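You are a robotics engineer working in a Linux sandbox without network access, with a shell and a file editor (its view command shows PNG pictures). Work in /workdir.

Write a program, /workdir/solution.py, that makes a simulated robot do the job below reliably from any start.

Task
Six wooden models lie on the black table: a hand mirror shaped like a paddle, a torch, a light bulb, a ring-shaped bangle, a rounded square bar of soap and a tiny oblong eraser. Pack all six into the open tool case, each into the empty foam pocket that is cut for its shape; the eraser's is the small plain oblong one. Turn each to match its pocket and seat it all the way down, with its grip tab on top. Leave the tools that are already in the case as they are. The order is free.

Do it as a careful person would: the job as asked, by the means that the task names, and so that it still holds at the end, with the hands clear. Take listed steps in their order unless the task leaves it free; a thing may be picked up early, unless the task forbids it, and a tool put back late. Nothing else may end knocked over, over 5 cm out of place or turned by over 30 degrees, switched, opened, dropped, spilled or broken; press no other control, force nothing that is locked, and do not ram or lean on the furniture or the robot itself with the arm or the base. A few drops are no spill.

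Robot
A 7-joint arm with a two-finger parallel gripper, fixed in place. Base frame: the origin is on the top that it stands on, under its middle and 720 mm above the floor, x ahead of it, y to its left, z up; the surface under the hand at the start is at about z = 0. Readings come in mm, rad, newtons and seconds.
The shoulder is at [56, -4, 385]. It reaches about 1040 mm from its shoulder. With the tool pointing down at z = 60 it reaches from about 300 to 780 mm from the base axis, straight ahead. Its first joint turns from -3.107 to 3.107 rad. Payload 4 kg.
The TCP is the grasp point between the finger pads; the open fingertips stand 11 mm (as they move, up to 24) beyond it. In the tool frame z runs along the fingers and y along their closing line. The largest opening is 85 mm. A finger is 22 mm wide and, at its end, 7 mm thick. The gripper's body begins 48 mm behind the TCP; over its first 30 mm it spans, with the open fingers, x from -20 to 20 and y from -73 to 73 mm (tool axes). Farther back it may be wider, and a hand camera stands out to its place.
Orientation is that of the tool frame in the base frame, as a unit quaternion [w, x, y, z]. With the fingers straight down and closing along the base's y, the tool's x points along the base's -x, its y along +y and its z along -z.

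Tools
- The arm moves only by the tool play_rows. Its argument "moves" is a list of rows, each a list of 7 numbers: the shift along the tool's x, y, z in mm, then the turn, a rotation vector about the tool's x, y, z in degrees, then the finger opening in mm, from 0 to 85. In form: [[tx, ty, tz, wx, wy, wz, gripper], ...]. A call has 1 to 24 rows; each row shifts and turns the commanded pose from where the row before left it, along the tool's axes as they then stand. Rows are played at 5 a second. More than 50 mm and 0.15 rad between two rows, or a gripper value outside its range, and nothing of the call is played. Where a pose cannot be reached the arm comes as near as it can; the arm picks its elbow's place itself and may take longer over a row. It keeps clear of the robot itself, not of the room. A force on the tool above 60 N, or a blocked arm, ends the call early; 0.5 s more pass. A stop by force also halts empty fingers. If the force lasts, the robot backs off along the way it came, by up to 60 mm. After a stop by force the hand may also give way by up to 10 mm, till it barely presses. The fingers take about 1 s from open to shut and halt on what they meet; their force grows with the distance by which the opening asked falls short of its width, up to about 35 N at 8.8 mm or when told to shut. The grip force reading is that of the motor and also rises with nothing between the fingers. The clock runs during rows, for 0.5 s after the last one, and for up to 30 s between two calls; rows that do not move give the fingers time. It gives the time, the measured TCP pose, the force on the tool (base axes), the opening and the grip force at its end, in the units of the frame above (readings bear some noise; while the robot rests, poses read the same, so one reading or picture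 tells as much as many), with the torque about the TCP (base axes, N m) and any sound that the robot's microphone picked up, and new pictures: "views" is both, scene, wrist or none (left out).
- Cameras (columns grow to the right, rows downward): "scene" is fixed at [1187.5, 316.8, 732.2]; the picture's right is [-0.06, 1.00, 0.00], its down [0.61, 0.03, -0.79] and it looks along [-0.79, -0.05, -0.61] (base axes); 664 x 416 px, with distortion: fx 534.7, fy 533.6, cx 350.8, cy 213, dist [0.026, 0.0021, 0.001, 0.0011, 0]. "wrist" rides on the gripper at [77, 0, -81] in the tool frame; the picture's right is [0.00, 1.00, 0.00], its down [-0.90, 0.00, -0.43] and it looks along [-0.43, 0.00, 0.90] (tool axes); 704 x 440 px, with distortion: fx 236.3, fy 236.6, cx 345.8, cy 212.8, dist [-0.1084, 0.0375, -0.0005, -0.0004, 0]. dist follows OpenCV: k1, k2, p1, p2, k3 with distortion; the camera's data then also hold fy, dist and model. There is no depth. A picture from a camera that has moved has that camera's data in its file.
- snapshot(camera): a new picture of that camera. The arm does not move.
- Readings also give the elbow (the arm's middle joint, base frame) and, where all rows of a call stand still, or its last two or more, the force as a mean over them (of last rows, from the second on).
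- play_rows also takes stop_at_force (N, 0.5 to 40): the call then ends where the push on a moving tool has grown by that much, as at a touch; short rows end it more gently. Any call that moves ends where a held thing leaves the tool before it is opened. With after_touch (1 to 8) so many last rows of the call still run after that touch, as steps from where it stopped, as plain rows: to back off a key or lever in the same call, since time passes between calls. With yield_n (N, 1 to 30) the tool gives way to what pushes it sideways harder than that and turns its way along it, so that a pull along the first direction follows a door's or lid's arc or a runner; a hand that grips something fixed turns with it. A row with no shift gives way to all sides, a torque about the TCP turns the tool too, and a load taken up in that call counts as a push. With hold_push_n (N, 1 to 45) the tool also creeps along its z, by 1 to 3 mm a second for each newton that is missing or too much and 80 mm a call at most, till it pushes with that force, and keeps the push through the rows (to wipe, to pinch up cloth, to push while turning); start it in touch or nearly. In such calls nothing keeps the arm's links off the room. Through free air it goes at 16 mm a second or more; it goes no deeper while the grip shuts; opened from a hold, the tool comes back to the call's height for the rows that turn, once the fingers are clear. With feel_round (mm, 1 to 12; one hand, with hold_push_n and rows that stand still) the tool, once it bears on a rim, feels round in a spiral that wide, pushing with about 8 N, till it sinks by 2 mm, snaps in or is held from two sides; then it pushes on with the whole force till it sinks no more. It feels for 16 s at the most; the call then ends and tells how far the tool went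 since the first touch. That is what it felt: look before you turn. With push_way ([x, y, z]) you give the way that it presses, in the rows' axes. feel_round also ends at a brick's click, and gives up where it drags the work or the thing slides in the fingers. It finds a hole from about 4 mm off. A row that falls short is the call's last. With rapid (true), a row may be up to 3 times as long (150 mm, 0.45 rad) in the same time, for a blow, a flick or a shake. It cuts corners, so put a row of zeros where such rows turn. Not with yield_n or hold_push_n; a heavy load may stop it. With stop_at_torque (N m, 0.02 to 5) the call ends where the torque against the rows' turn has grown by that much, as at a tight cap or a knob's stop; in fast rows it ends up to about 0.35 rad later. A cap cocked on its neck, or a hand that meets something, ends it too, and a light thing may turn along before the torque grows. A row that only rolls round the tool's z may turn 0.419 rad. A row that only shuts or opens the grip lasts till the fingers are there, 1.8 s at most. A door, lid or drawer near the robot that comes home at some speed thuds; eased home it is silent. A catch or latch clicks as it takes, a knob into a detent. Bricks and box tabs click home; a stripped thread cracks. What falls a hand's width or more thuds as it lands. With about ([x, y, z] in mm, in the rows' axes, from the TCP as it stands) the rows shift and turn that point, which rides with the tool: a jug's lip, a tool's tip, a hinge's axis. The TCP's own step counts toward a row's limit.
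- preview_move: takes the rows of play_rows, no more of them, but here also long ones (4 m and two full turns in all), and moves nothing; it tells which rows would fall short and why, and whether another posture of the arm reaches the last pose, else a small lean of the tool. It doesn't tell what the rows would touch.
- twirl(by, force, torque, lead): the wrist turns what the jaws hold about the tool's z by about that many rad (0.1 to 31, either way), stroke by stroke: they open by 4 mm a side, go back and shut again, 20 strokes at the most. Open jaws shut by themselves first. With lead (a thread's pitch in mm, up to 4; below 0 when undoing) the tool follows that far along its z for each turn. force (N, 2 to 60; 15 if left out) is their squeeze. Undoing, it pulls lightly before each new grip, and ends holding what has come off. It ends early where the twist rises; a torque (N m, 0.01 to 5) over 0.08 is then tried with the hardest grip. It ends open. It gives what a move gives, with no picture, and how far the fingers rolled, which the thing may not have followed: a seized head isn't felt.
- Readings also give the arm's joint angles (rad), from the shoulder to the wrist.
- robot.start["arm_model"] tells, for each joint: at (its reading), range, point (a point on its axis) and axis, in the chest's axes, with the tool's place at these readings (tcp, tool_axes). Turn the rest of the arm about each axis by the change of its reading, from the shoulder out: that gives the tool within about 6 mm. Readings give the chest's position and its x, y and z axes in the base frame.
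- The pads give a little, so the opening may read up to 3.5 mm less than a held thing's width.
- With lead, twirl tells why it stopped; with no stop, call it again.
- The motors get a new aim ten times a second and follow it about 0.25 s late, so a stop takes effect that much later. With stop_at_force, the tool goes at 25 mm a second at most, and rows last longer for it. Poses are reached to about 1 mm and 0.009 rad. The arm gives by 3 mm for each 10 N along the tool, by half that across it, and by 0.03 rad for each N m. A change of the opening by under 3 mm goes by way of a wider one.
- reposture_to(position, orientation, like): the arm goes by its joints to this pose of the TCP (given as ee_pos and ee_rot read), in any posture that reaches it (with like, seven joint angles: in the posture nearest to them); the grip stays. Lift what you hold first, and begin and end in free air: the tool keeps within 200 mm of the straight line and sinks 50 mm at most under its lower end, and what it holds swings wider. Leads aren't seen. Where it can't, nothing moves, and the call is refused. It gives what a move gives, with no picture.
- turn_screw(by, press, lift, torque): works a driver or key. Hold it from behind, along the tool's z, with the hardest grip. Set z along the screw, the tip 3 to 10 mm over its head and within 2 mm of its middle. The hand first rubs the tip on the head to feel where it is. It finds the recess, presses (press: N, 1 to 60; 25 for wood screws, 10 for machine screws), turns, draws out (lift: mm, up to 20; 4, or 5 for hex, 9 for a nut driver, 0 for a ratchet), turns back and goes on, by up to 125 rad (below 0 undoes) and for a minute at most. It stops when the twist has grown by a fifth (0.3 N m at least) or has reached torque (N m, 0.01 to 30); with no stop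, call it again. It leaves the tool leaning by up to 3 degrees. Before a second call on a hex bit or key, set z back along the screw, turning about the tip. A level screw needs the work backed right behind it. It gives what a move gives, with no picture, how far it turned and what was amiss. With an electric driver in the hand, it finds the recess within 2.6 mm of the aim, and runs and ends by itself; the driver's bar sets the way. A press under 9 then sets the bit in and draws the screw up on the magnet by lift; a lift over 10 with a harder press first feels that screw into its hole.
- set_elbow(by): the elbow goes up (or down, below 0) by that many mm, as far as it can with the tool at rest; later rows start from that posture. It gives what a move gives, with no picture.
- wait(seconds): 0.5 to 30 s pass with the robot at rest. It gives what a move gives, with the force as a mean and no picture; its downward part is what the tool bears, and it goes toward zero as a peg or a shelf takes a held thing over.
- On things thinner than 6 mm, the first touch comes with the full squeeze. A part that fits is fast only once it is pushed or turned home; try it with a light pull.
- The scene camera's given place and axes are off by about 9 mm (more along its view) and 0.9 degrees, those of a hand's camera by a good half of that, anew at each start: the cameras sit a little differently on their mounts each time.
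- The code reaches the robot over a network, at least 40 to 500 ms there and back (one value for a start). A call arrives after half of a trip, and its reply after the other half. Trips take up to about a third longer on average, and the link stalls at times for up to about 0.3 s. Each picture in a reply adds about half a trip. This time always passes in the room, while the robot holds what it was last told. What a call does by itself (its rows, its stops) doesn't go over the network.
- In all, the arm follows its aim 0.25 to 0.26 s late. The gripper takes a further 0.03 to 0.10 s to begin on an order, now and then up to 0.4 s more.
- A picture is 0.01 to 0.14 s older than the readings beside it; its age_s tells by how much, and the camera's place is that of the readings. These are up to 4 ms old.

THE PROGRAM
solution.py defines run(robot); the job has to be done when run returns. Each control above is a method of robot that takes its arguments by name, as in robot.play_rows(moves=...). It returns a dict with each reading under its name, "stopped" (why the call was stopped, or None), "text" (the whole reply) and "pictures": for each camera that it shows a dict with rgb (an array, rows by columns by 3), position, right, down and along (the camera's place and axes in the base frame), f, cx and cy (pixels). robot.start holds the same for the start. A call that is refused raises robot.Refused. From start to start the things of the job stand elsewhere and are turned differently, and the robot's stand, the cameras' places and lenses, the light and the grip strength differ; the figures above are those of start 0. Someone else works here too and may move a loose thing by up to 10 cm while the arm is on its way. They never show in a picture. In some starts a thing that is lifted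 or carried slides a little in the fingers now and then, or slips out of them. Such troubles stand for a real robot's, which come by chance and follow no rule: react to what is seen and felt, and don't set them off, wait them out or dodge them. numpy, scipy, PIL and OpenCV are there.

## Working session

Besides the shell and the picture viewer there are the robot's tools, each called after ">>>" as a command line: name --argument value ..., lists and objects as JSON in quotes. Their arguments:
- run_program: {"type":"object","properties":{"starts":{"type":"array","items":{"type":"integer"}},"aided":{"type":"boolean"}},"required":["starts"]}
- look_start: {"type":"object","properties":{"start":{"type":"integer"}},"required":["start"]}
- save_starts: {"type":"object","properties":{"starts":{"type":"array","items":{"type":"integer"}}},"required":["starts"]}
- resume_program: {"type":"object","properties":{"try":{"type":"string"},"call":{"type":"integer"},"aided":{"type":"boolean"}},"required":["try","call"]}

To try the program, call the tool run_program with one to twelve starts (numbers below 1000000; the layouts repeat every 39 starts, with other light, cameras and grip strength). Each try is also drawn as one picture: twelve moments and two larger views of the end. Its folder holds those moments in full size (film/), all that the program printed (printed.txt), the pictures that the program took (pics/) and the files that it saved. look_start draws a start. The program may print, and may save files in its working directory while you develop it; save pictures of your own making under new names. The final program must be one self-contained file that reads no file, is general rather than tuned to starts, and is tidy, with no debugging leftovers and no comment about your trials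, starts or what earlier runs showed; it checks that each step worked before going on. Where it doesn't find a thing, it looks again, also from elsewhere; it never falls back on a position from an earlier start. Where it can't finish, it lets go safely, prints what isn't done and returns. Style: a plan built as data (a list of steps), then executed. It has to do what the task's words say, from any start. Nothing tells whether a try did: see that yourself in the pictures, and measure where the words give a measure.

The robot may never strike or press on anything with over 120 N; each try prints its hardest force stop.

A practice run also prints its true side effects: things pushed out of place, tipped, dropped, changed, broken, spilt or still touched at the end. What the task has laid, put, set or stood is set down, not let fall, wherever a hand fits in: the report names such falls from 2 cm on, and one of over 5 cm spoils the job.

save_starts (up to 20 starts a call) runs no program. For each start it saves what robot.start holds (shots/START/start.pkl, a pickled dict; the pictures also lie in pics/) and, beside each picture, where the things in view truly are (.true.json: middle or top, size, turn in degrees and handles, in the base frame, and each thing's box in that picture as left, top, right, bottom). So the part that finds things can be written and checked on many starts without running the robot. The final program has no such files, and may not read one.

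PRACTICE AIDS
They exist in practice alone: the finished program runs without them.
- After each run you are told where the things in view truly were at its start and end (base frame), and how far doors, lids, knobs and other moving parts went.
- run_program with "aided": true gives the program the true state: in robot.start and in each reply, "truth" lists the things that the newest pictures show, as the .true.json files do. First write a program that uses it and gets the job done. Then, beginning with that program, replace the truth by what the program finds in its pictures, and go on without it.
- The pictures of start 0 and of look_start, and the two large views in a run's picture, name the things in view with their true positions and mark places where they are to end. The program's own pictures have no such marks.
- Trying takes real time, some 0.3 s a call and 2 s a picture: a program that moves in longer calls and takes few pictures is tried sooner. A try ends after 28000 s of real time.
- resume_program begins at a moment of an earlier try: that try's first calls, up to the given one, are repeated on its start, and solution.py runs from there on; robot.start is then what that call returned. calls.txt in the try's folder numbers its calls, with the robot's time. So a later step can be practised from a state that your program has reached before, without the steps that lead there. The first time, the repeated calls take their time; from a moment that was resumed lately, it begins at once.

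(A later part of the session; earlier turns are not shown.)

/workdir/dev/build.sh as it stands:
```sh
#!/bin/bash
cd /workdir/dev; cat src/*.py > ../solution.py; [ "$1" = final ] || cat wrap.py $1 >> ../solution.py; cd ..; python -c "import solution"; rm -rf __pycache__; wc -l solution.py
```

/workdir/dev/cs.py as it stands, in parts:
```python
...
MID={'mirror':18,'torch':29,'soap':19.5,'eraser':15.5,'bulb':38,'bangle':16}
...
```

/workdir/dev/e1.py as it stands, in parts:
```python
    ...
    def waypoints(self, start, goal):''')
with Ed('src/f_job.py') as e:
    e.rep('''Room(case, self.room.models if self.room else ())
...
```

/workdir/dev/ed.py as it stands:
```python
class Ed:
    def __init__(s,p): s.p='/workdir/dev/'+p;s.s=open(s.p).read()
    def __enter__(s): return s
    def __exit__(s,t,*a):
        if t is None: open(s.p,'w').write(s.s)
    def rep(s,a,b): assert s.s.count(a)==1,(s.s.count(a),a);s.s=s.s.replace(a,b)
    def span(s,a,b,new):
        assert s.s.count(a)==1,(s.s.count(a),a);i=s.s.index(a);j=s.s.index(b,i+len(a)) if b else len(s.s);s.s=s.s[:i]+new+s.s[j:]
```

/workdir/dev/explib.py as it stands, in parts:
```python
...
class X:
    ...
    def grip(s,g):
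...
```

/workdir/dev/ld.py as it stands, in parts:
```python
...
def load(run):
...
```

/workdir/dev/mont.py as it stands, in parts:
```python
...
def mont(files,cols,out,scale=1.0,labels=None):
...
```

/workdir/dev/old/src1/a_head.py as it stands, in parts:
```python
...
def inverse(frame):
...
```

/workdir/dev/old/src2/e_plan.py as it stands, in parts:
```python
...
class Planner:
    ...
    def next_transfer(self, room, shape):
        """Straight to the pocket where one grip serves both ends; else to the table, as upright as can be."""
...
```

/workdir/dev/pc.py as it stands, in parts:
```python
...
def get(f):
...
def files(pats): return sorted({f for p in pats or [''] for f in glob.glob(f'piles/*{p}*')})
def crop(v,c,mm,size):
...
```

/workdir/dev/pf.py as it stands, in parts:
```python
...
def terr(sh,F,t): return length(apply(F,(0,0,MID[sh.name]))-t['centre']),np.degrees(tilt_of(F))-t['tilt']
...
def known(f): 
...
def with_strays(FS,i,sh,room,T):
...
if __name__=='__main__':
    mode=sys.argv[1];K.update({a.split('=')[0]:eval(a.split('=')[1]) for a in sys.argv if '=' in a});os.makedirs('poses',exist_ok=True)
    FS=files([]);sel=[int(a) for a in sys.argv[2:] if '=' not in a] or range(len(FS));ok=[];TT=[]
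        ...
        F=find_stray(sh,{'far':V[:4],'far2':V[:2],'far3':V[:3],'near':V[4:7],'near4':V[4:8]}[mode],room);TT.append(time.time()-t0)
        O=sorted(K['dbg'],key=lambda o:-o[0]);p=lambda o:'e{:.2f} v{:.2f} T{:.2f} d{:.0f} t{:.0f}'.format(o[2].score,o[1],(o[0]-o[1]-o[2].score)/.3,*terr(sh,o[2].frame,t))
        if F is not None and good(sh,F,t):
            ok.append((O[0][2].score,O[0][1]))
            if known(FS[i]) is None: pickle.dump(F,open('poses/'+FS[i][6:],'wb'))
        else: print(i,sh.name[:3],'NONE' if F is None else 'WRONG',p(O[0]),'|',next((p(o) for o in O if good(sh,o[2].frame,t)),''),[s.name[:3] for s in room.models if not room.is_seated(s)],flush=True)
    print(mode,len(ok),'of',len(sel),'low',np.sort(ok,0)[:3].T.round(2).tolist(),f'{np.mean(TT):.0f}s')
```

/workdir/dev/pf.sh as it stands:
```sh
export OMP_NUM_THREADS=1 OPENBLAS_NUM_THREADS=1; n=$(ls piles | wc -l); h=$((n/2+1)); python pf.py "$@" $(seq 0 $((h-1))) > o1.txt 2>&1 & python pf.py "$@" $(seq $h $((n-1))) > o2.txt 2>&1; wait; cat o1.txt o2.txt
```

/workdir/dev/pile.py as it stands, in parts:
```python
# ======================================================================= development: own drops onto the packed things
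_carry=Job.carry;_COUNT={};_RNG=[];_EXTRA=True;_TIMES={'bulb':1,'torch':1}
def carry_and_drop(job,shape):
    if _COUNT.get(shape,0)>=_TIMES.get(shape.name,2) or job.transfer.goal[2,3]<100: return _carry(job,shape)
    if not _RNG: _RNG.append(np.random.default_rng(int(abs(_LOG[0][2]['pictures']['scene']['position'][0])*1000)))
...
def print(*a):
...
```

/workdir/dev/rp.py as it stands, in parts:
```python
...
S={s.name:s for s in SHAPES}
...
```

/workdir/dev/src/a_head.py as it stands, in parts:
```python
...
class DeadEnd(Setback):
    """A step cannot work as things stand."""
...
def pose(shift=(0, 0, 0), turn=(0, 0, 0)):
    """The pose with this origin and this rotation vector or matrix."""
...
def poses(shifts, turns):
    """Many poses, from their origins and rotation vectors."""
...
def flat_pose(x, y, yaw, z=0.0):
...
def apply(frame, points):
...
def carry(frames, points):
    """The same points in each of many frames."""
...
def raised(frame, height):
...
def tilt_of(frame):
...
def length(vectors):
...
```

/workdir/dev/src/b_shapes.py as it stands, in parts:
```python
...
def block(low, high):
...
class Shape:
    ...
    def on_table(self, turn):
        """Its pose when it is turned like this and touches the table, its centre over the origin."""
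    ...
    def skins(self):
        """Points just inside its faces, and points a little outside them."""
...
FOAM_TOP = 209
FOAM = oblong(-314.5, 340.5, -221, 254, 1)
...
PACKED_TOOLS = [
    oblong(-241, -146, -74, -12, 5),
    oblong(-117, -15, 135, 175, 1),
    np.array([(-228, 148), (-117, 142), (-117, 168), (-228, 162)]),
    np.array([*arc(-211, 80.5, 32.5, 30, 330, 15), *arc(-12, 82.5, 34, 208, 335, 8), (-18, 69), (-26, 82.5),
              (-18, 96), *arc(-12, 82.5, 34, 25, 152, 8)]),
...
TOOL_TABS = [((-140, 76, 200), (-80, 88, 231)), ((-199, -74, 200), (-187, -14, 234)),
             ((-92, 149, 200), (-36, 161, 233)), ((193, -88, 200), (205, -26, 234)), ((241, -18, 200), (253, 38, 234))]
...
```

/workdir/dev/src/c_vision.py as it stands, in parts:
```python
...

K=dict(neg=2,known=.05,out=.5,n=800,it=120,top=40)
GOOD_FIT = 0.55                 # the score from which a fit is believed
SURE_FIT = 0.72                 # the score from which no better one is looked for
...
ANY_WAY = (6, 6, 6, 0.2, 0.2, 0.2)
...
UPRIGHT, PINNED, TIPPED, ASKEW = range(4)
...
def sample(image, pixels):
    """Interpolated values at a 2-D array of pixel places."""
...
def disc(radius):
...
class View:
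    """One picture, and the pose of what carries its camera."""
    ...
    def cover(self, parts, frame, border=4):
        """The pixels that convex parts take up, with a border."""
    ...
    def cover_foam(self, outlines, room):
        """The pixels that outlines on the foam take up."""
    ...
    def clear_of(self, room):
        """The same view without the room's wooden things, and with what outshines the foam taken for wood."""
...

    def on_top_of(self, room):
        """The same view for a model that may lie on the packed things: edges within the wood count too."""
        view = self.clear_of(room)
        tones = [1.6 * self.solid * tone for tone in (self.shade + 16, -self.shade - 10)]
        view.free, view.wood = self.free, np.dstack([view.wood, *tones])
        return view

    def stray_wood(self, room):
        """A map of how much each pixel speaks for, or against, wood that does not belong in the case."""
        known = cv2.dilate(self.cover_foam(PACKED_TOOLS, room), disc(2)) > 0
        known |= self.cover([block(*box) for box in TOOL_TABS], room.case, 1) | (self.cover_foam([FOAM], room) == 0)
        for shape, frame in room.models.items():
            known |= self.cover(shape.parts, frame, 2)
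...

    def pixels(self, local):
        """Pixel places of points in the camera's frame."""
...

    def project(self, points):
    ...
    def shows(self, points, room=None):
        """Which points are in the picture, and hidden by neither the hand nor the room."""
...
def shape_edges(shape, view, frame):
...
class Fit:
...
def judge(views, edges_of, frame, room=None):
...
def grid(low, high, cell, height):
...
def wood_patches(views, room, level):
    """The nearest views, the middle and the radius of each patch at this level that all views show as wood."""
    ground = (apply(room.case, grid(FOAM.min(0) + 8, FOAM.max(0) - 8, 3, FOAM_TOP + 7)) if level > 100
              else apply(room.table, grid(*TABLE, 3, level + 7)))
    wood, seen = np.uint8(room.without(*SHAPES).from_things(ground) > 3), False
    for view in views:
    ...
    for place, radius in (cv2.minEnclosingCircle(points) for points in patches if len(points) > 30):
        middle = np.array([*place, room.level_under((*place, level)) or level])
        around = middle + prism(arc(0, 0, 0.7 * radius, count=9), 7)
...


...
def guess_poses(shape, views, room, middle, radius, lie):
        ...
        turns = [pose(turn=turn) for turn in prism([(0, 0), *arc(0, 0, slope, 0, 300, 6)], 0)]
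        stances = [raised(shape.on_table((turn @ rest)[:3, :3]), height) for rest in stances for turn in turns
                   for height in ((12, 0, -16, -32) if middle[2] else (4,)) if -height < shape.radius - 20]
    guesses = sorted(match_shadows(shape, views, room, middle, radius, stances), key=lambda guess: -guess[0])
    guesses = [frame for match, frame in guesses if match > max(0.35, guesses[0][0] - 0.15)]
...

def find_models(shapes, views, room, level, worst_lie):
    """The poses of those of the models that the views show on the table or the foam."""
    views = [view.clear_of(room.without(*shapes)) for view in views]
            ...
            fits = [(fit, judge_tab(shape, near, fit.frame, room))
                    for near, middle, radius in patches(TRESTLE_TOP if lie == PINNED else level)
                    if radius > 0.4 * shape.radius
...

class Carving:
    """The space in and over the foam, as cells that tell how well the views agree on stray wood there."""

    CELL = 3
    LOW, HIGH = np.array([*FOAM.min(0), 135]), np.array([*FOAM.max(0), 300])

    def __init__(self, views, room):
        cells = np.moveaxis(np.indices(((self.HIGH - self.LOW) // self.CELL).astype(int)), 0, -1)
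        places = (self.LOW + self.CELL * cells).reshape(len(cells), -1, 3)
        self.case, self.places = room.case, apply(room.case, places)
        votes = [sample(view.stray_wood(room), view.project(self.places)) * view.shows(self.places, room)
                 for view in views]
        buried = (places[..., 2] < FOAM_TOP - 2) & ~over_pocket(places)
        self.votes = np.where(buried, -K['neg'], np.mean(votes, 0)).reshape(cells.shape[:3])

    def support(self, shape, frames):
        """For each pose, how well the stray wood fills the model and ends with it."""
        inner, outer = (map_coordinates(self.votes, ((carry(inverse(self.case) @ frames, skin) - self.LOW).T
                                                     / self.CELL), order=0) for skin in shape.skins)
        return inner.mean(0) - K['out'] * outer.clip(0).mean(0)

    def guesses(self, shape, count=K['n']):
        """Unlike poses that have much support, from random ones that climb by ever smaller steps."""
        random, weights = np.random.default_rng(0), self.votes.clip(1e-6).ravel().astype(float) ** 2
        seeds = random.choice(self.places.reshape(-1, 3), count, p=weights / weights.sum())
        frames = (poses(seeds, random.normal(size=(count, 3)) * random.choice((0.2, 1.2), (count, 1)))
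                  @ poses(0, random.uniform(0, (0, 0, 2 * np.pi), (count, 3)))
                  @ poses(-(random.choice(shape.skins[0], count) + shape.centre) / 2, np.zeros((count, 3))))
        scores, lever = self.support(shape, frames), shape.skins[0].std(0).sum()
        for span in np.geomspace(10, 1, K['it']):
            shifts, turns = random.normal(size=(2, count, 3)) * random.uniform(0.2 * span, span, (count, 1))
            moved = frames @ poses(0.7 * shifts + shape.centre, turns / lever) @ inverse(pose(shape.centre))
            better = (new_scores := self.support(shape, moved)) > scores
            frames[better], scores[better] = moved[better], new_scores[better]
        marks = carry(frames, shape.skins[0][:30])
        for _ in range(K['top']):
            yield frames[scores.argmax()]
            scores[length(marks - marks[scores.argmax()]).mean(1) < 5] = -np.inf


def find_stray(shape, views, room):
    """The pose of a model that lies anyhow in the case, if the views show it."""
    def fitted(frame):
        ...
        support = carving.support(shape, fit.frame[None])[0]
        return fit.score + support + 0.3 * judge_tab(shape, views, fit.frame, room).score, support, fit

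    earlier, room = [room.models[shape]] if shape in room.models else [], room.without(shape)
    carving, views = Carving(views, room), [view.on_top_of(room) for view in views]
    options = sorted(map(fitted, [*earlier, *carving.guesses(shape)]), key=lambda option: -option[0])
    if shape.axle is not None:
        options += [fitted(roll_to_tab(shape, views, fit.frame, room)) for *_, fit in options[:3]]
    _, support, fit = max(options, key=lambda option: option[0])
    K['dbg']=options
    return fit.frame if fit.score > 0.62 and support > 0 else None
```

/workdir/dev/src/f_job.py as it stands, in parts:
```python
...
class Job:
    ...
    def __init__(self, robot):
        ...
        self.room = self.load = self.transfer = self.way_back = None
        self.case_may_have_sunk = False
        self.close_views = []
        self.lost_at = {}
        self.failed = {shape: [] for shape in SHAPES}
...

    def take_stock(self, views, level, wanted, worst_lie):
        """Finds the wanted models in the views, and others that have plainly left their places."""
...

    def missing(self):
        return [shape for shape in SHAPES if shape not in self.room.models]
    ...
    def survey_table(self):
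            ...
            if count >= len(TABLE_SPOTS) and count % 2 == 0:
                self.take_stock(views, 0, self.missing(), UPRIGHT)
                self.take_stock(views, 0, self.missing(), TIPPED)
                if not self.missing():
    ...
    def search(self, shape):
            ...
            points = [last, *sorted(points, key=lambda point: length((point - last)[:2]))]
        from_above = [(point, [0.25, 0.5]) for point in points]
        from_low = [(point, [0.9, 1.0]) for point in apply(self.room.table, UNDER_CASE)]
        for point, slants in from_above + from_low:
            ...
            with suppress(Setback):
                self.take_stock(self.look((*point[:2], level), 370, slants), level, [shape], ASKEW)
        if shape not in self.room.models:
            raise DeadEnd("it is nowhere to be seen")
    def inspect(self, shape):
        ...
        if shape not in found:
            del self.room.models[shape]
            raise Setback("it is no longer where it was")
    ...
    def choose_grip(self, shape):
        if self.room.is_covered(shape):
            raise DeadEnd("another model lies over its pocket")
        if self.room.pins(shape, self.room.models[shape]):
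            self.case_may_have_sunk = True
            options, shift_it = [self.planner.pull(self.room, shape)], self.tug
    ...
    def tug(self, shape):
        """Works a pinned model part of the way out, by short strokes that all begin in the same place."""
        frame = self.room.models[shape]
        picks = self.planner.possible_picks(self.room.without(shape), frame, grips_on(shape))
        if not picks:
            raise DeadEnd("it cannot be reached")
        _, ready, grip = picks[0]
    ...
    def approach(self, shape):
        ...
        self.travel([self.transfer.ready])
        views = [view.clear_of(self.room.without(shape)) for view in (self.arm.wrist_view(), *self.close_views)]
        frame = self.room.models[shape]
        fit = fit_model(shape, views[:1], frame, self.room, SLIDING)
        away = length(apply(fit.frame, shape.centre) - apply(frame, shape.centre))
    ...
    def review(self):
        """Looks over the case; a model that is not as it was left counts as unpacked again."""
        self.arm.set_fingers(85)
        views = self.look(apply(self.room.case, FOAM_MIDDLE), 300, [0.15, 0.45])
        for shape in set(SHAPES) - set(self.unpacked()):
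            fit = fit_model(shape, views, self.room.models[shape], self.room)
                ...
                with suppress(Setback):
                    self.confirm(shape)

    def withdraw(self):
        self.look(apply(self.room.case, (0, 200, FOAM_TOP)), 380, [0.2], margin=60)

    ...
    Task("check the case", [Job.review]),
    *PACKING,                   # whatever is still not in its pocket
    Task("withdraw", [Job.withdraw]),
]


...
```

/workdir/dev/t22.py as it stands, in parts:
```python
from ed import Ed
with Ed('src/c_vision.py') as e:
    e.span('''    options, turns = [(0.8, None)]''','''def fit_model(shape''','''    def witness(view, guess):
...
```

View /workdir/dev/m1.png

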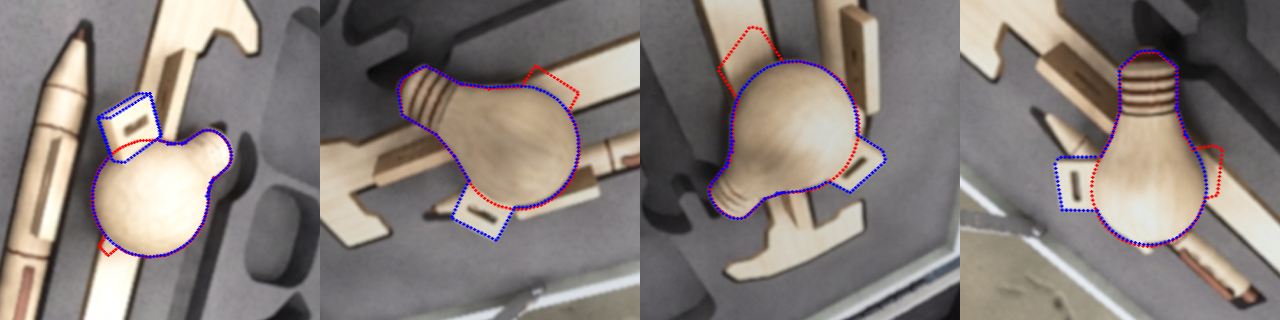

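```bash
cd /workdir/dev; python - <<'E'
from ed import Ed
with Ed('src/c_vision.py') as e:
    e.rep("K=dict(neg=2,","K=dict(bur=4,sw=2,div=.01,thr=.62,neg=2,")
    e.rep("np.where(buried, -K['neg'],","np.where(buried, -K['bur'],")
    e.span("        marks = carry(frames, shape.skins[0][:30])","def find_stray",'''        marks = carry(frames, shape.skins[0][:30])
        for _ in range(K['top']):
            yield frames[scores.argmax()]
            apart = length(marks - marks[scores.argmax()]).mean(1)
            scores -= np.where(apart < 5, np.inf, K['div'] * (apart < 2 * shape.radius))


''')
    e.rep("return fit.score + support + 0.3","return fit.score + K['sw'] * support + 0.3")
    e.span("    _, support, fit = max(options, key=lambda option: option[0])\n    K",None,'''    K['dbg']=options
    options = [(rank, fit.frame) for rank, support, fit in options if fit.score > K['thr'] and support > 0]
    return max(options, key=lambda option: option[0], default=(0, None))[1]
''')
    # the table finder no longer serves the foam
    e.rep('''    ground = (apply(room.case, grid(FOAM.min(0) + 8, FOAM.max(0) - 8, 3, FOAM_TOP + 7)) if level > 100
              else apply(room.table, grid(*TABLE, 3, level + 7)))
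''','''    ground = apply(room.table, grid(*TABLE, 3, level + 7))
''')
    e.rep("middle = np.array([*place, room.level_under((*place, level)) or level])","middle = np.array([*place, level])")
    e.rep('''        stances = [raised(shape.on_table((turn @ rest)[:3, :3]), height) for rest in stances for turn in turns
                   for height in ((12, 0, -16, -32) if middle[2] else (4,)) if -height < shape.radius - 20]
''','''        stances = [raised(shape.on_table((turn @ rest)[:3, :3]), 4) for rest in stances for turn in turns]
''')
    e.rep('''def find_models(shapes, views, room, level, worst_lie):
    """The poses of those of the models that the views show on the table or the foam."""''','''def find_models(shapes, views, room, worst_lie):
    """The poses of those of the models that the views show on the table."""''')
    e.rep("patches(TRESTLE_TOP if lie == PINNED else level)","patches(TRESTLE_TOP if lie == PINNED else 0)")
with Ed('pf.py') as e:
    e.rep("O=sorted(K['dbg'],key=lambda o:-o[0]);","O=sorted(K['dbg'],key=lambda o:-o[0]-9*(o[2].frame is F));")
    e.rep("(o[0]-o[1]-o[2].score)","(o[0]-K['sw']*o[1]-o[2].score)")
E
bash pf.sh far; bash pf.sh far2
```

```text
far 22 of 22 low [[0.77, 0.78, 0.79], [0.12, 0.21, 0.26]] 11s
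32 soa NONE e0.81 v-0.01 T0.89 d1 t0 | e0.81 v-0.01 T0.89 d1 t0 ['bul', 'mir']
34 era NONE e0.44 v0.72 T0.54 d131 t48 |  ['bul', 'ban']
39 soa NONE e0.35 v0.70 T0.14 d77 t10 |  []
41 era NONE e0.48 v0.70 T0.77 d140 t151 |  []
42 era NONE e0.50 v0.73 T0.70 d213 t-3 |  []
far 16 of 21 low [[0.72, 0.75, 0.76], [0.2, 0.23, 0.28]] 11s
14 bul WRONG e0.95 v0.87 T0.84 d3 t10 | e0.97 v0.84 T0.93 d3 t-3 []
21 era WRONG e0.81 v0.00 T0.80 d291 t65 |  ['tor', 'ban']
far2 20 of 22 low [[0.72, 0.76, 0.8], [0.13, 0.13, 0.28]] 8s
32 soa WRONG e0.82 v0.02 T0.15 d19 t164 |  ['bul', 'mir']
33 ban NONE e0.48 v0.63 T0.36 d38 t13 |  ['bul']
34 era NONE e0.54 v0.81 T0.48 d50 t33 |  ['bul', 'ban']
39 soa NONE e0.52 v0.73 T0.84 d93 t108 |  []
41 era NONE e0.39 v0.79 T0.61 d65 t101 |  []
42 era WRONG e0.67 v0.74 T0.52 d10 t-113 |  []
far2 15 of 21 low [[0.76, 0.78, 0.81], [0.22, 0.23, 0.33]] 8s
```

```bash
cd /workdir/dev; cat > fp.py <<'E'
from pf import *
FS=files([]);out=[]
for i in map(int,sys.argv[2:]):
    sh,V,room,T=get(FS[i]);with_strays(FS,i,sh,room,T)
    if known(FS[i]) is None: continue
    room.models[sh]=known(FS[i]);o=S[sys.argv[1]]
    if o in room.models or o.name in T and T[o.name]['centre'][2]>100: continue
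    find_stray(o,V[:4],room);b=max(K['dbg'],key=lambda x:x[2].score);c=max(K['dbg'],key=lambda x:x[2].score*(x[1]>.03))
    out.append(f'{i}: {b[2].score:.2f}/{b[1]:.2f}'+(f' ({c[2].score:.2f}/{c[1]:.2f})' if c[1]>.03 else ''))
print(sys.argv[1],' | '.join(out))
E
export OMP_NUM_THREADS=1 OPENBLAS_NUM_THREADS=1; L="0 1 3 6 7 9 12 14 16 20 22 24 26 28 30 35 36"; (python fp.py eraser $L; python fp.py bangle 0 3 9 16 24 30 36) > o1.txt 2>&1 & python fp.py soap $L > o2.txt 2>&1; wait; cat o1.txt o2.txt; bash pf.sh far out=1 div=.02
```

```text
eraser 0: 0.70/-0.16 (0.41/0.04) | 1: 0.67/-0.00 (0.58/0.04) | 3: 0.70/0.02 (0.35/0.03) | 6: 0.61/0.02 (0.49/0.03) | 7: 0.79/-0.00 (0.31/0.03) | 9: 0.58/-0.01 (0.54/0.03) | 12: 0.68/0.02 (0.44/0.03) | 14: 0.86/-0.01 (0.41/0.04) | 16: 0.62/0.05 (0.62/0.05) | 20: 0.73/0.01 (0.63/0.03) | 22: 0.65/-1.18 (0.52/0.04) | 24: 0.58/0.12 (0.58/0.12) | 26: 0.68/0.16 (0.68/0.16) | 28: 0.60/-1.36 | 30: 0.72/-0.02 | 35: 0.85/-0.00 (0.28/0.04) | 36: 0.71/0.01 (0.56/0.03)
bangle 0: 0.85/-0.02 | 3: 0.55/0.01 | 9: 0.53/0.00 | 16: 0.57/-0.01 (0.29/0.03) | 24: 0.54/-0.19 | 30: 0.67/-0.03 | 36: 0.53/-0.01
soap 0: 0.52/-0.00 | 1: 0.70/-0.00 | 3: 0.59/0.01 | 7: 0.81/-0.01 | 9: 0.58/-0.01 (0.34/0.04) | 14: 0.94/-0.00 | 16: 0.52/-0.26 (0.36/0.03) | 22: 0.66/0.01 | 24: 0.51/-0.19 | 28: 0.57/-0.05 | 30: 0.71/-0.08 | 35: 0.77/-0.01 | 36: 0.54/-0.09
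1 tor WRONG e0.75 v0.37 T0.45 d3 t-18 | e0.77 v0.34 T0.56 d2 t-3 []
far 21 of 22 low [[0.77, 0.79, 0.82], [0.1, 0.18, 0.22]] 12s
32 soa NONE e0.81 v-0.01 T0.89 d1 t0 | e0.81 v-0.01 T0.89 d1 t0 ['bul', 'mir']
34 era NONE e0.49 v0.43 T0.64 d51 t52 |  ['bul', 'ban']
42 era WRONG e0.62 v0.66 T0.47 d9 t-105 |  ['soa']
far 18 of 21 low [[0.73, 0.73, 0.76], [0.17, 0.18, 0.2]] 12s
```

```bash
cd /workdir/dev; python - <<'E'
from ed import Ed
with Ed('src/c_vision.py') as e:
    e.rep("sw=2,div=.01,thr=.62,","sw=1,div=.02,thr=.65,");e.rep("out=.5","out=1")
    e.rep("if fit.score > K['thr'] and support > 0]","if fit.score > K['thr'] and support > 0.05 and fit.seen > 0.3]")
E
bash pf.sh far; bash pf.sh near
```

```text
far 22 of 22 low [[0.77, 0.77, 0.79], [0.1, 0.18, 0.22]] 14s
32 soa NONE e0.81 v-0.01 T0.89 d1 t0 | e0.81 v-0.01 T0.89 d1 t0 ['bul', 'mir']
34 era NONE e0.49 v0.43 T0.64 d51 t52 |  ['bul', 'ban']
42 era NONE e0.62 v0.66 T0.47 d9 t-105 |  ['soa']
far 18 of 21 low [[0.73, 0.73, 0.76], [0.17, 0.18, 0.2]] 15s
Still running in the background as job /tmp/bash_jobs.1000/0c5fc2794023 (pid 12747).
```

```bash
cd /workdir/dev; cat > t53.py <<'E'
from cs import *
for f in files([]):
    sh,V,room,t=get(f)
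    if t['centre'][2]<140: continue
    F=find_stray(sh,V,room);b=max(K['dbg'],key=lambda o:o[0]+9*(o[2].frame is F));G=b[2].frame
    print(f[6:-4].replace('_start','_'),f"z{t['centre'][2]:.0f} t{t['tilt']:.0f}",'NONE' if F is None else '',f"d{length(apply(G,(0,0,MID[sh.name]))-t['centre']):.0f} t{np.degrees(tilt_of(G))-t['tilt']:.0f} e{b[2].score:.2f} s{b[2].seen:.1f} v{b[1]:.2f}",flush=True)
E
cat > t54.py <<'E'
from un import *
U=Un('036_start3905',(877,-178),45);room=U.room('bulb','torch')
def go(n,ks):
    F=find_stray(S[n],[U.view(k) for k in ks],room);b=max(K['dbg'],key=lambda o:o[0]+9*(o[2].frame is F))
    print(n,ks,F is not None,err(b[2].frame,room.case).round(),apply(b[2].frame,(0,0,19.5 if n=='soap' else 38)).round(),f'e{b[2].score:.2f} v{b[1]:.2f}');return F
go('mirror',(274,276,278,281));room.models[S['mirror']]=go('mirror',(283,286,291))
room.models[S['soap']]=go('soap',(904,907,910,913))
E
export OMP_NUM_THREADS=1 OPENBLAS_NUM_THREADS=1; python t53.py > o1.txt 2>&1 & python t54.py; wait; cat o1.txt
```

```text
mirror (274, 276, 278, 281) True [126.  57. 218.  13.   2.  57.] [871.  22. 255.] e0.88 v0.31
mirror (283, 286, 291) True [127.  57. 217.  13.   2.  57.] [872.  23. 254.] e0.87 v0.36
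soap (904, 907, 910, 913) False [  27.   96.  245. -124.  -58.   25.] [752. -20. 231.] e0.58 v0.36
007_14_51_bulb z227 t49  d27 t119 e0.91 s0.9 v0.73
007_14_81_torch z237 t0  d0 t0 e0.95 s1.0 v0.75
007_1_228_mirror z257 t14  d1 t-0 e0.91 s1.0 v0.45
007_1_285_soap z219 t36  d1 t-2 e0.88 s1.0 v0.63
007_1_340_bangle z232 t12  d1 t2 e0.90 s1.0 v0.49
007_1_52_bulb z226 t110  d2 t-0 e0.94 s1.0 v0.71
007_2_344_mirror z227 t0  d2 t1 e0.98 s1.0 v0.61
007_2_402_soap z228 t0  d1 t3 e0.98 s1.0 v0.77
010_11_176_mirror z207 t0  d2 t0 e0.97 s0.8 v0.42
011_20_226_torch z214 t38  d3 t7 e0.78 s0.7 v0.43
011_20_327_mirror z254 t13  d3 t-0 e0.89 s0.7 v0.25
011_21_222_mirror z227 t0  d1 t1 e0.97 s1.0 v0.56
011_21_284_soap z237 t15  d1 t-3 e0.92 s1.0 v0.37
011_21_353_bangle z226 t2  d1 t-0 e0.92 s1.0 v0.70
011_21_60_bulb z219 t60  d2 t-2 e0.78 s1.0 v0.74
011_23_325_mirror z238 t13  d2 t-1 e0.88 s1.0 v0.21
011_23_451_bangle z212 t161 NONE d285 t-45 e0.64 s0.9 v0.01
011_23_574_bangle z212 t161 NONE d12 t-59 e0.47 s0.9 v0.04
011_23_611_eraser z150 t0  d2 t5 e0.93 s0.8 v0.24
011_23_68_bulb z215 t84  d2 t-2 e0.95 s0.9 v0.50
011_25_252_torch z243 t8  d1 t-0 e0.92 s1.0 v0.43
011_25_314_mirror z237 t5  d1 t-1 e0.91 s1.0 v0.31
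011_25_375_soap z228 t0  d1 t0 e0.95 s1.0 v0.69
```

```bash
cd /workdir/dev; tail -4 o2.txt; cat >> t54.py <<'E'
sh=S['soap'];room.models.pop(sh);t=dict(centre=np.array([764,-23,240.]),tilt=0)
for o in sorted(K['dbg'],key=lambda o:-o[0])[:6]: print(err(o[2].frame,room.case).round(),f'e{o[2].score:.2f} v{o[1]:.2f}')
F=go('soap',(897,904,907,1134));V=[U.view(k) for k in (904,907,910,913)]
if F is not None:
    C=Carving(V,room);print(C.support(sh,F[None]),fit_model(sh,[v.on_top_of(room) for v in V],F,room,ANY_WAY).score)
    G=np.array(list(C.guesses(sh)));print(C.support(sh,G));print([round(np.degrees(np.arccos(g[:3,2]@F[:3,2]))) for g in G]);print([round(length(apply(g,sh.centre)-apply(F,sh.centre))) for g in G])
E
sed -i "s/^go('mirror',(274,276,278,281));//" t54.py; python t54.py
```

```text
34 era NONE e0.44 v0.59 T0.16 d54 t32 |  ['bul', 'ban']
near 20 of 21 low [[0.78, 0.79, 0.79], [0.1, 0.16, 0.17]] 13s
mirror (283, 286, 291) True [127.  57. 217.  13.   2.  57.] [872.  23. 254.] e0.87 v0.36
soap (904, 907, 910, 913) False [  27.   96.  245. -124.  -58.   25.] [752. -20. 231.] e0.58 v0.36
[  27.   96.  245. -124.  -58.   25.] e0.58 v0.36
[  30.   97.  237.   48. -135.  -41.] e0.60 v0.30
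[  31.   97.  237.   49. -129.  -39.] e0.57 v0.22
[  7. 117. 245.  90.  22.  49.] e0.54 v0.32
[  33.   97.  235.   44. -117.  -37.] e0.57 v0.17
[  27.   98.  220.   -1.    4. -136.] e0.59 v0.27
soap (897, 904, 907, 1134) False [ 33.  87. 247. -82. 141.  52.] [766. -15. 231.] e0.50 v0.32
```

```bash
cd /workdir/dev; cat > t55.py <<'E'
from un import *
from pc import crop
U=Un('036_start3905',(877,-178),45);room=U.room('bulb','torch');sh=S['soap']
room.models[S['mirror']]=room.case@pose((127,57,217),np.radians((13,2,57)))
c=np.array([764,-23,240.]);V=[U.view(k) for k in (897,904,907,1134)];W=[v.on_top_of(room) for v in V];fits=[]
for a,b in itertools.product((-.4,-.2,0,.2,.4),repeat=2):
    fits.append(fit_model(sh,W,pose(c,(a,b,0))@flat_pose(0,0,np.radians(170))@pose((0,0,-19.5)),room,ANY_WAY))
f=max(fits,key=lambda f:f.score);print(err(f.frame,room.case),np.degrees(tilt_of(f.frame)),apply(f.frame,(0,0,19.5)),f.score,[round(judge([w],partial(shape_edges,sh),f.frame,room).score,2) for w in W])
pickle.dump(f.frame,open('o0.pkl','wb'))
V2=[U.view(k) for k in (904,907,910,913)];C=Carving(V2,room);F=f.frame
print(C.support(sh,F[None]));G=np.array(list(C.guesses(sh)));print(C.support(sh,G));print([round(np.degrees(np.arccos(g[:3,2]@F[:3,2]))) for g in G]);print([round(length(apply(g,sh.centre)-apply(F,sh.centre))) for g in G])
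ims=[]
for v in V:
    im,M=crop(v,c,140,300)
    for p,_,l in shape_edges(sh,v,F):
        for q in v.project(apply(F,p))*M[0,0]+M[:,2]: cv2.circle(im,(int(q[0]*8),int(q[1]*8)),8,(255,0,0),-1,cv2.LINE_AA,3)
    ims.append(im)
mont(ims,4,'m1.png')
E
python t55.py
```

```text
[ 31.38  95.76 223.11 -19.31 -19.49 122.02] 22.41849851250252 [765.47 -22.7  241.37] 0.5950891889091632 [np.float64(0.28), np.float64(0.63), np.float64(0.58), np.float64(0.82)]
[0.21]
[0.55 0.53 0.53 0.52 0.51 0.49 0.49 0.49 0.49 0.49 0.48 0.47 0.47 0.46 0.18 0.46 0.18 0.46 0.46 0.17 0.45 0.16 0.45 0.16 0.45 0.16 0.07 0.45 0.16 0.45 0.02 0.06 0.02 0.15 0.03 0.   0.44 0.   0.
 0.  ]
[97, 87, 82, 93, 76, 78, 70, 94, 82, 84, 105, 77, 89, 82, 66, 91, 68, 78, 68, 64, 85, 31, 58, 37, 89, 35, 28, 61, 32, 79, 105, 61, 48, 42, 51, 36, 89, 140, 8, 36]
[13, 10, 11, 8, 10, 11, 14, 11, 7, 7, 9, 11, 15, 16, 168, 9, 171, 15, 11, 167, 12, 196, 9, 195, 6, 195, 146, 10, 197, 11, 70, 149, 102, 196, 106, 218, 16, 96, 308, 139]
```

View /workdir/dev/m1.png

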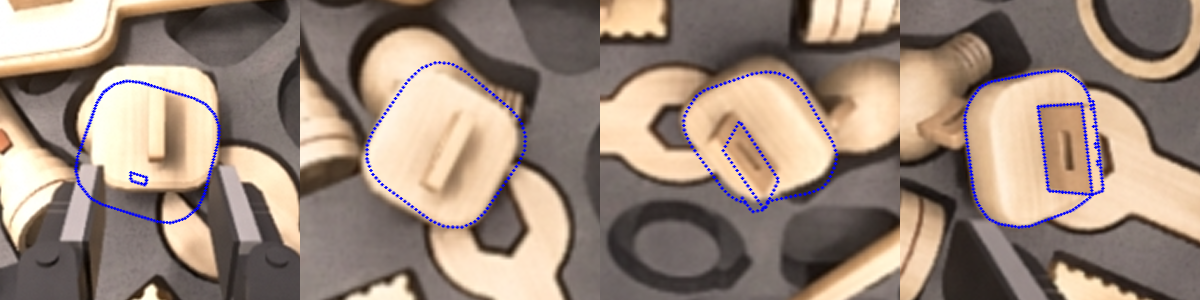

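```bash
cd /workdir/dev; python - <<'E'
from ed import Ed
with Ed('src/c_vision.py') as e:
    e.rep("n=800,it=120,top=40","n=400,it=120,top=24")
    e.rep('''    def guesses(self, shape, count=K['n']):
        """Unlike poses that have much support, from random ones that climb by ever smaller steps."""''','''    def guesses(self, shape, tilt, count=K['n']):
        """Unlike poses up to this tilt that have much support, from random ones that climb by ever smaller steps."""''')
    e.rep("random.normal(size=(count, 3)) * random.choice((0.2, 1.2), (count, 1)))","random.uniform(-0.7 * tilt, 0.7 * tilt, (count, 3)))")
    e.rep("better = (new_scores := self.support(shape, moved)) > scores","better = ((new_scores := self.support(shape, moved)) > scores) & (moved[:, 2, 2] > np.cos(tilt))")
    e.rep('''    options = sorted(map(fitted, [*earlier, *carving.guesses(shape)]), key=lambda option: -option[0])
''','''    guesses = [*earlier, *carving.guesses(shape, 0.55), *carving.guesses(shape, np.pi)]
    options = sorted(map(fitted, guesses), key=lambda option: -option[0])
''')
E
sed -i '/^sh=S/,$d' t54.py; export OMP_NUM_THREADS=1 OPENBLAS_NUM_THREADS=1; python t53.py > o3.txt 2>&1 & python t54.py; python - <<'E'
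from cs import *
from pc import crop
ims=[]
for f in files(['011_start23_451','011_start23_574','007_start14_51']):
    sh,V,room,t=get(f)
    ims+=[crop(v,t['centre'],200,250)[0] for v in V]
mont(ims,6,'m1.png')
E
wait; awk '/NONE/ || $4!~/^d[0-3]$/' o3.txt
```

```text
mirror (283, 286, 291) True [127.  57. 217.  12.   2.  57.] [872.  23. 254.] e0.87 v0.36
soap (904, 907, 910, 913) True [ 31.  98. 222.  12. -22. -47.] [762. -20. 240.] e0.85 v0.33
007_14_51_bulb z227 t49  d27 t120 e0.91 s0.9 v0.72
011_23_451_bangle z212 t161 NONE d281 t-78 e0.70 s0.9 v-0.01
011_23_574_bangle z212 t161 NONE d285 t-64 e0.56 s0.9 v0.00
```

View /workdir/dev/m1.png

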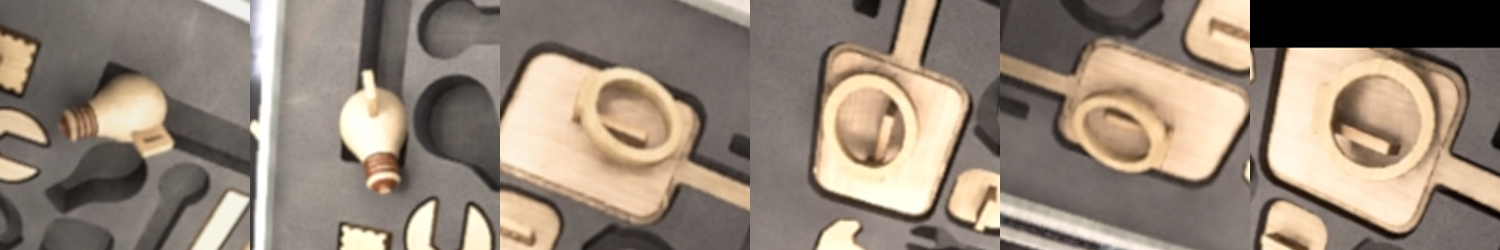

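```bash
cd /workdir/dev; python - <<'E'
from ed import Ed
with Ed('src/c_vision.py') as e:
    e.span("    def on_top_of(self, room):","    def pixels(self, local):",'''    def on_top_of(self, room):
        """The same view for a model on the packed things: their wood tells nothing, but edges against it count."""
        known = cv2.dilate(self.cover_foam(PACKED_TOOLS, room), disc(2)) >= self.cover_foam([FOAM], room)
        known |= self.cover([block(*box) for box in TOOL_TABS], room.case, 1)
        for shape, frame in room.models.items():
            known |= self.cover(shape.parts, frame, 2)
        view, tones = self.clear_of(room), (self.shade + 16, -self.shade - 10)
        view.wood = np.dstack([view.wood, *(1.6 * self.solid * tone for tone in tones)])
        view.free, view.solid = self.free, np.float32(self.solid * (1 - 0.5 * known))
        return view

''')
    e.span("        votes = [sample(view.stray_wood","        buried =",'''        votes = [np.interp(sample(view.solid, view.project(self.places)), (0, 0.5, 1), (-2, 0.05, 1))
                 * view.shows(self.places, room) for view in views]
''')
    e.rep('''    carving, views = Carving(views, room), [view.on_top_of(room) for view in views]
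''','''    views = [view.on_top_of(room) for view in views]
    carving = Carving(views, room)
''')
    e.rep("        options += [fitted(roll","        options = options*K['keep']+[fitted(roll")
    e.rep("K=dict(","K=dict(keep=0,")
E
sed -i 's/for f in files(\[\]):/for f in files(sys.argv[1:]):/' t53.py
export OMP_NUM_THREADS=1 OPENBLAS_NUM_THREADS=1; R="0 1 7 8 14 15 22 23 27 28 35 36"; (python pf.py far $R; python t53.py bulb) > o1.txt 2>&1 & (python pf.py near $R; python t53.py torch) > o2.txt 2>&1; wait; cat o1.txt o2.txt
```

```text
far 12 of 12 low [[0.73, 0.76, 0.78], [0.22, 0.33, 0.42]] 17s
007_14_51_bulb z227 t49  d1 t-1 e0.87 s1.0 v0.67
007_1_52_bulb z226 t110  d2 t-0 e0.94 s1.0 v0.68
011_21_60_bulb z219 t60  d2 t-2 e0.78 s1.0 v0.69
011_23_68_bulb z215 t84  d2 t-1 e0.95 s0.9 v0.49
near 12 of 12 low [[0.78, 0.79, 0.79], [0.33, 0.4, 0.42]] 13s
007_14_81_torch z237 t0  d0 t0 e0.95 s1.0 v0.74
011_20_226_torch z214 t38  d3 t7 e0.77 s0.7 v0.43
011_25_252_torch z243 t8  d1 t-0 e0.92 s1.0 v0.42
```

```bash
cd /workdir/dev; python - <<'E'
from ed import Ed
with Ed('src/c_vision.py') as e:
    e.span("K=dict(","GOOD_FIT = 0.55","")
    e.span("class Carving:",None,'''class Carving:
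    """The space in and over the foam, as cells that tell how well the views agree on stray wood there."""

    CELL = 3
    LOW, HIGH = np.array([*FOAM.min(0), 135]), np.array([*FOAM.max(0), 300])

    def __init__(self, views, room):
        cells = np.moveaxis(np.indices(((self.HIGH - self.LOW) // self.CELL).astype(int)), 0, -1)
        places = (self.LOW + self.CELL * cells).reshape(len(cells), -1, 3)
        self.case, self.places = room.case, apply(room.case, places)
        votes = [np.interp(sample(view.solid, view.project(self.places)), (0, 0.5, 1), (-2, 0.05, 1))
                 * view.shows(self.places, room) for view in views]
        buried = (places[..., 2] < FOAM_TOP - 2) & ~over_pocket(places)
        self.votes = np.where(buried, -4, np.mean(votes, 0)).reshape(cells.shape[:3])

    def support(self, shape, frames):
        """For each pose, how well the stray wood fills the model and ends with it."""
        skins = [(carry(inverse(self.case) @ frames, skin) - self.LOW) / self.CELL for skin in shape.skins]
        inner, outer = (map_coordinates(self.votes, skin.T, order=0) for skin in skins)
        return inner.mean(0) - outer.clip(0).mean(0)

    def guesses(self, shape, tilt, count=400):
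        """Unlike poses up to this tilt with much support, from random ones that climb by ever smaller steps."""
        random, weights = np.random.default_rng(0), self.votes.clip(1e-6).ravel() ** 2
        seeds = random.choice(self.places.reshape(-1, 3), count, p=weights / weights.sum())
        frames = (poses(seeds, random.uniform(-0.7 * tilt, 0.7 * tilt, (count, 3)))
                  @ poses(0, random.uniform(0, (0, 0, 2 * np.pi), (count, 3)))
                  @ poses(-(random.choice(shape.skins[0], count) + shape.centre) / 2, np.zeros((count, 3))))
        scores, lever = self.support(shape, frames), shape.skins[0].std(0).sum()
        for span in np.geomspace(10, 1, 120):
            shifts, turns = random.normal(size=(2, count, 3)) * random.uniform(0.2 * span, span, (count, 1))
            moved = frames @ poses(0.7 * shifts + shape.centre, turns / lever) @ inverse(pose(shape.centre))
            new_scores = self.support(shape, moved)
            better = (new_scores > scores) & (moved[:, 2, 2] > np.cos(tilt))
            frames[better], scores[better] = moved[better], new_scores[better]
        marks = carry(frames, shape.skins[0][:30])
        for _ in range(24):
            yield frames[scores.argmax()]
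            apart = length(marks - marks[scores.argmax()]).mean(1)
            scores -= np.where(apart < 5, np.inf, 0.02 * (apart < 2 * shape.radius))


def find_in_case(shape, views, room):
    """The pose of a model that lies anyhow in the case, if the views show it."""
    def fitted(frame):
        return fit_model(shape, views, frame, others, ANY_WAY)

    def support(fit):
        return carving.support(shape, fit.frame[None])[0]

    def merit(fit):
        return fit.score + support(fit) + 0.3 * judge_tab(shape, views, fit.frame, others).score

    others = room.without(shape)
    views = [view.on_top_of(others) for view in views]
    carving = Carving(views, others)
    guesses = [*carving.guesses(shape, 0.55), *carving.guesses(shape, np.pi)]
    if shape in room.models:
        guesses.append(room.models[shape])
    fits = sorted(map(fitted, guesses), key=merit)
    if shape.axle is not None:
        fits = [fitted(roll_to_tab(shape, views, fit.frame, others)) for fit in fits[-3:]]
    fits = [fit for fit in fits if fit.score > GOOD_FIT + 0.1 and fit.seen > 0.3 and support(fit) > 0.05]
    return max(fits, key=merit).frame if fits else None


''')
with Ed('src/f_job.py') as e:
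    e.span("    def take_stock(self","    def missing(self):",'''    def take_stock(self, views, wanted, worst_lie):
        """Finds the wanted models on the table, and others that have plainly left their places."""
        for shape, frame in self.room.models.items():
            if shape not in wanted and frame[2, 3] < 100:
                fit = judge(views, partial(shape_edges, shape), frame, self.room)
                if fit.seen > 0.8 and fit.score < 0.3:
                    wanted = [*wanted, shape]
        found = find_models(wanted, views, self.room, worst_lie)
        self.room.models.update(found)
        return found

    def find(self, shape, views, in_case):
        """Whether the views show a model, however it lies; if so, its pose is noted."""
        if not in_case:
            return shape in self.take_stock(views, [shape], ASKEW)
        if (frame := find_in_case(shape, views, self.room)) is not None:
            self.room.models[shape] = frame
        return frame is not None

''')
    e.rep("self.take_stock(views, 0, self.missing(), UPRIGHT)","self.take_stock(views, self.missing(), UPRIGHT)")
    e.rep("self.take_stock(views, 0, self.missing(), TIPPED)","self.take_stock(views, self.missing(), TIPPED)")
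    e.rep('''        from_above = [(point, [0.25, 0.5]) for point in points]
''','''        from_above = [(point, [0.25, 0.5]) for point in points]
''')
    e.rep('''                self.take_stock(self.look((*point[:2], level), 370, slants), level, [shape], ASKEW)
''','''                views = self.look((*point[:2], level), 370, slants)
                if level:
                    views = self.look((*point[:2], level), 290, [0.7, 0.7], views, margin=40)
                self.find(shape, views, level > 0)
''')
    e.span("        self.close_views = []\n        for slants in ([0.5, 0.6], [0.3]):","            del self.room.models[shape]",'''        self.close_views, in_case = [], self.room.level_under(point) > 0
        for slants in ([0.5, 0.6, 0.3], [0.8]) if in_case else ([0.5, 0.6], [0.3]):
            self.close_views = self.look(point, 185 + 0.4 * shape.radius, slants, self.close_views)
            found = self.find(shape, self.close_views, in_case)
            if found and tilt_of(self.room.models[shape]) < 0.15:
                return
        if not found:
''')
    e.rep('''        views = [view.clear_of(self.room.without(shape)) for view in (self.arm.wrist_view(), *self.close_views)]
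        frame = self.room.models[shape]
''','''        frame = self.room.models[shape]
        prepare = View.on_top_of if frame[2, 3] > 100 else View.clear_of
        views = [prepare(view, self.room.without(shape)) for view in (self.arm.wrist_view(), *self.close_views)]
''')
with Ed('pf.py') as e:
    e.rep("""K.update({a.split('=')[0]:eval(a.split('=')[1]) for a in sys.argv if '=' in a});""","")
    e.rep("find_stray","find_in_case")
    e.span("        O=sorted(K","        if F is not None and good","")
    e.rep("ok.append((O[0][2].score,O[0][1]))","ok.append(i)")
    e.span("        else: print(i,",None,'''        else: print(i,sh.name[:3],'NONE' if F is None else f'WRONG {np.round(terr(sh,F,t))}',[s.name[:3] for s in room.models if not room.is_seated(s)],flush=True)
    print(mode,len(ok),'of',len(sel),f'{np.mean(TT):.0f}s')
''')
E
cat > pp.py <<'E'
from pf import *
FS=files([]);PL={}
for i in map(int,sys.argv[1:]):
    F=known(FS[i])
    if F is None: continue
    sh,V,room,T=get(FS[i]);with_strays(FS,i,sh,room,T);st=pickle.load(open(FS[i],'rb'))[-1];key=FS[i].split('_')[1]
    if key not in PL: PL[key]=Planner(Kinematics(st))
    room.models[sh]=F;t0=time.time();t=PL[key].next_transfer(room,sh)
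    print(i,sh.name[:3],f't{np.degrees(tilt_of(F)):.0f}','NONE '+str(next(PL[key].drags(room,sh),None) is not None) if t is None else f"w{t.grip.width:.0f}{'' if t.goal[2,3]>100 else ' via table'}",f'{time.time()-t0:.0f}s',end=' | ',flush=True)
E
export OMP_NUM_THREADS=1 OPENBLAS_NUM_THREADS=1; python pp.py $(seq 0 21) > o1.txt 2>&1 & python pp.py $(seq 22 42) > o2.txt 2>&1; wait; cat o1.txt o2.txt
```

```text
0 bul t97 w26 via table 2s | 1 tor t95 w50 via table 2s | 2 mir t13 w7 1s | 3 mir t1 w7 0s | 4 soa t23 w7 1s | 5 soa t56 w7 1s | 6 ban t27 w7 2s | 7 bul t8 w8 1s | 8 tor t0 w50 1s | 9 mir t6 w7 1s | 10 mir t4 w7 1s | 11 soa t22 w7 1s | 12 ban t1 w7 1s | 13 era t110 w21 via table 2s | 14 bul t108 w56 via table 1s | 15 tor t21 w50 1s | 16 mir t18 w7 1s | 17 mir t29 w44 1s | 18 soa t1 w7 1s | 19 soa t37 w7 1s | 20 ban t0 w7 1s | 21 era t1 w5 1s | 22 bul t3 w8 1s | 23 tor t88 w67 via table 2s | 24 mir t4 w7 1s | 25 soa t0 w7 1s | 26 ban t21 w12 2s | 27 bul t76 w26 via table 16s | 28 tor t38 w50 1s | 29 mir t16 w44 1s | 30 mir t2 w44 1s | 31 soa t0 w7 1s | 32 soa t4 w7 1s | 33 ban t28 w7 0s | 35 bul t110 w56 via table 1s | 36 tor t81 w50 via table 1s | 37 mir t17 w7 0s | 38 soa t0 w7 1s | 39 soa t4 w7 1s | 40 ban t39 w12 via table 2s | 41 era t14 w5 1s | 42 era t126 w24 via table 1s | 
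```

```bash
cd /workdir/dev; python - <<'E'
from ed import Ed
with Ed('src/f_job.py') as e:
    e.rep("        self.case_may_have_sunk = False\n        self.close_views","        self.case_may_have_sunk = self.reviewed = False\n        self.close_views")
    e.rep('''            raise DeadEnd("another model lies over its pocket")
''','''            raise DeadEnd("another model lies over its pocket")
        self.reviewed = False
''')
    e.rep('''counts as unpacked again."""
''','''counts as unpacked again."""
        if self.reviewed:
            return
''')
    e.rep('''                    self.confirm(shape)

''','''                    self.confirm(shape)
        self.reviewed = True

''')
    e.rep('''    *PACKING,                   # whatever is still not in its pocket
''','''    *PACKING,                   # whatever is still not in its pocket
    Task("check the case again", [Job.review]),
    *PACKING,
''')
with Ed('pile.py') as e:
    e.rep("_EXTRA=True","_EXTRA=False");e.rep("_TIMES.get(shape.name,2)","_TIMES.get(shape.name,1)")
E
./build.sh final; python lint.py; ./build.sh pile.py
```

```text
2085 solution.py
unused local remeasure_case shape
unused local carry shape
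max line 119 over 120: []
['print(f"{task.name}: {setback}")', 'print(f"Not packed: {\', \'.join(left)}." if left else "All six models are in their pockets.")']
2199 solution.py
```

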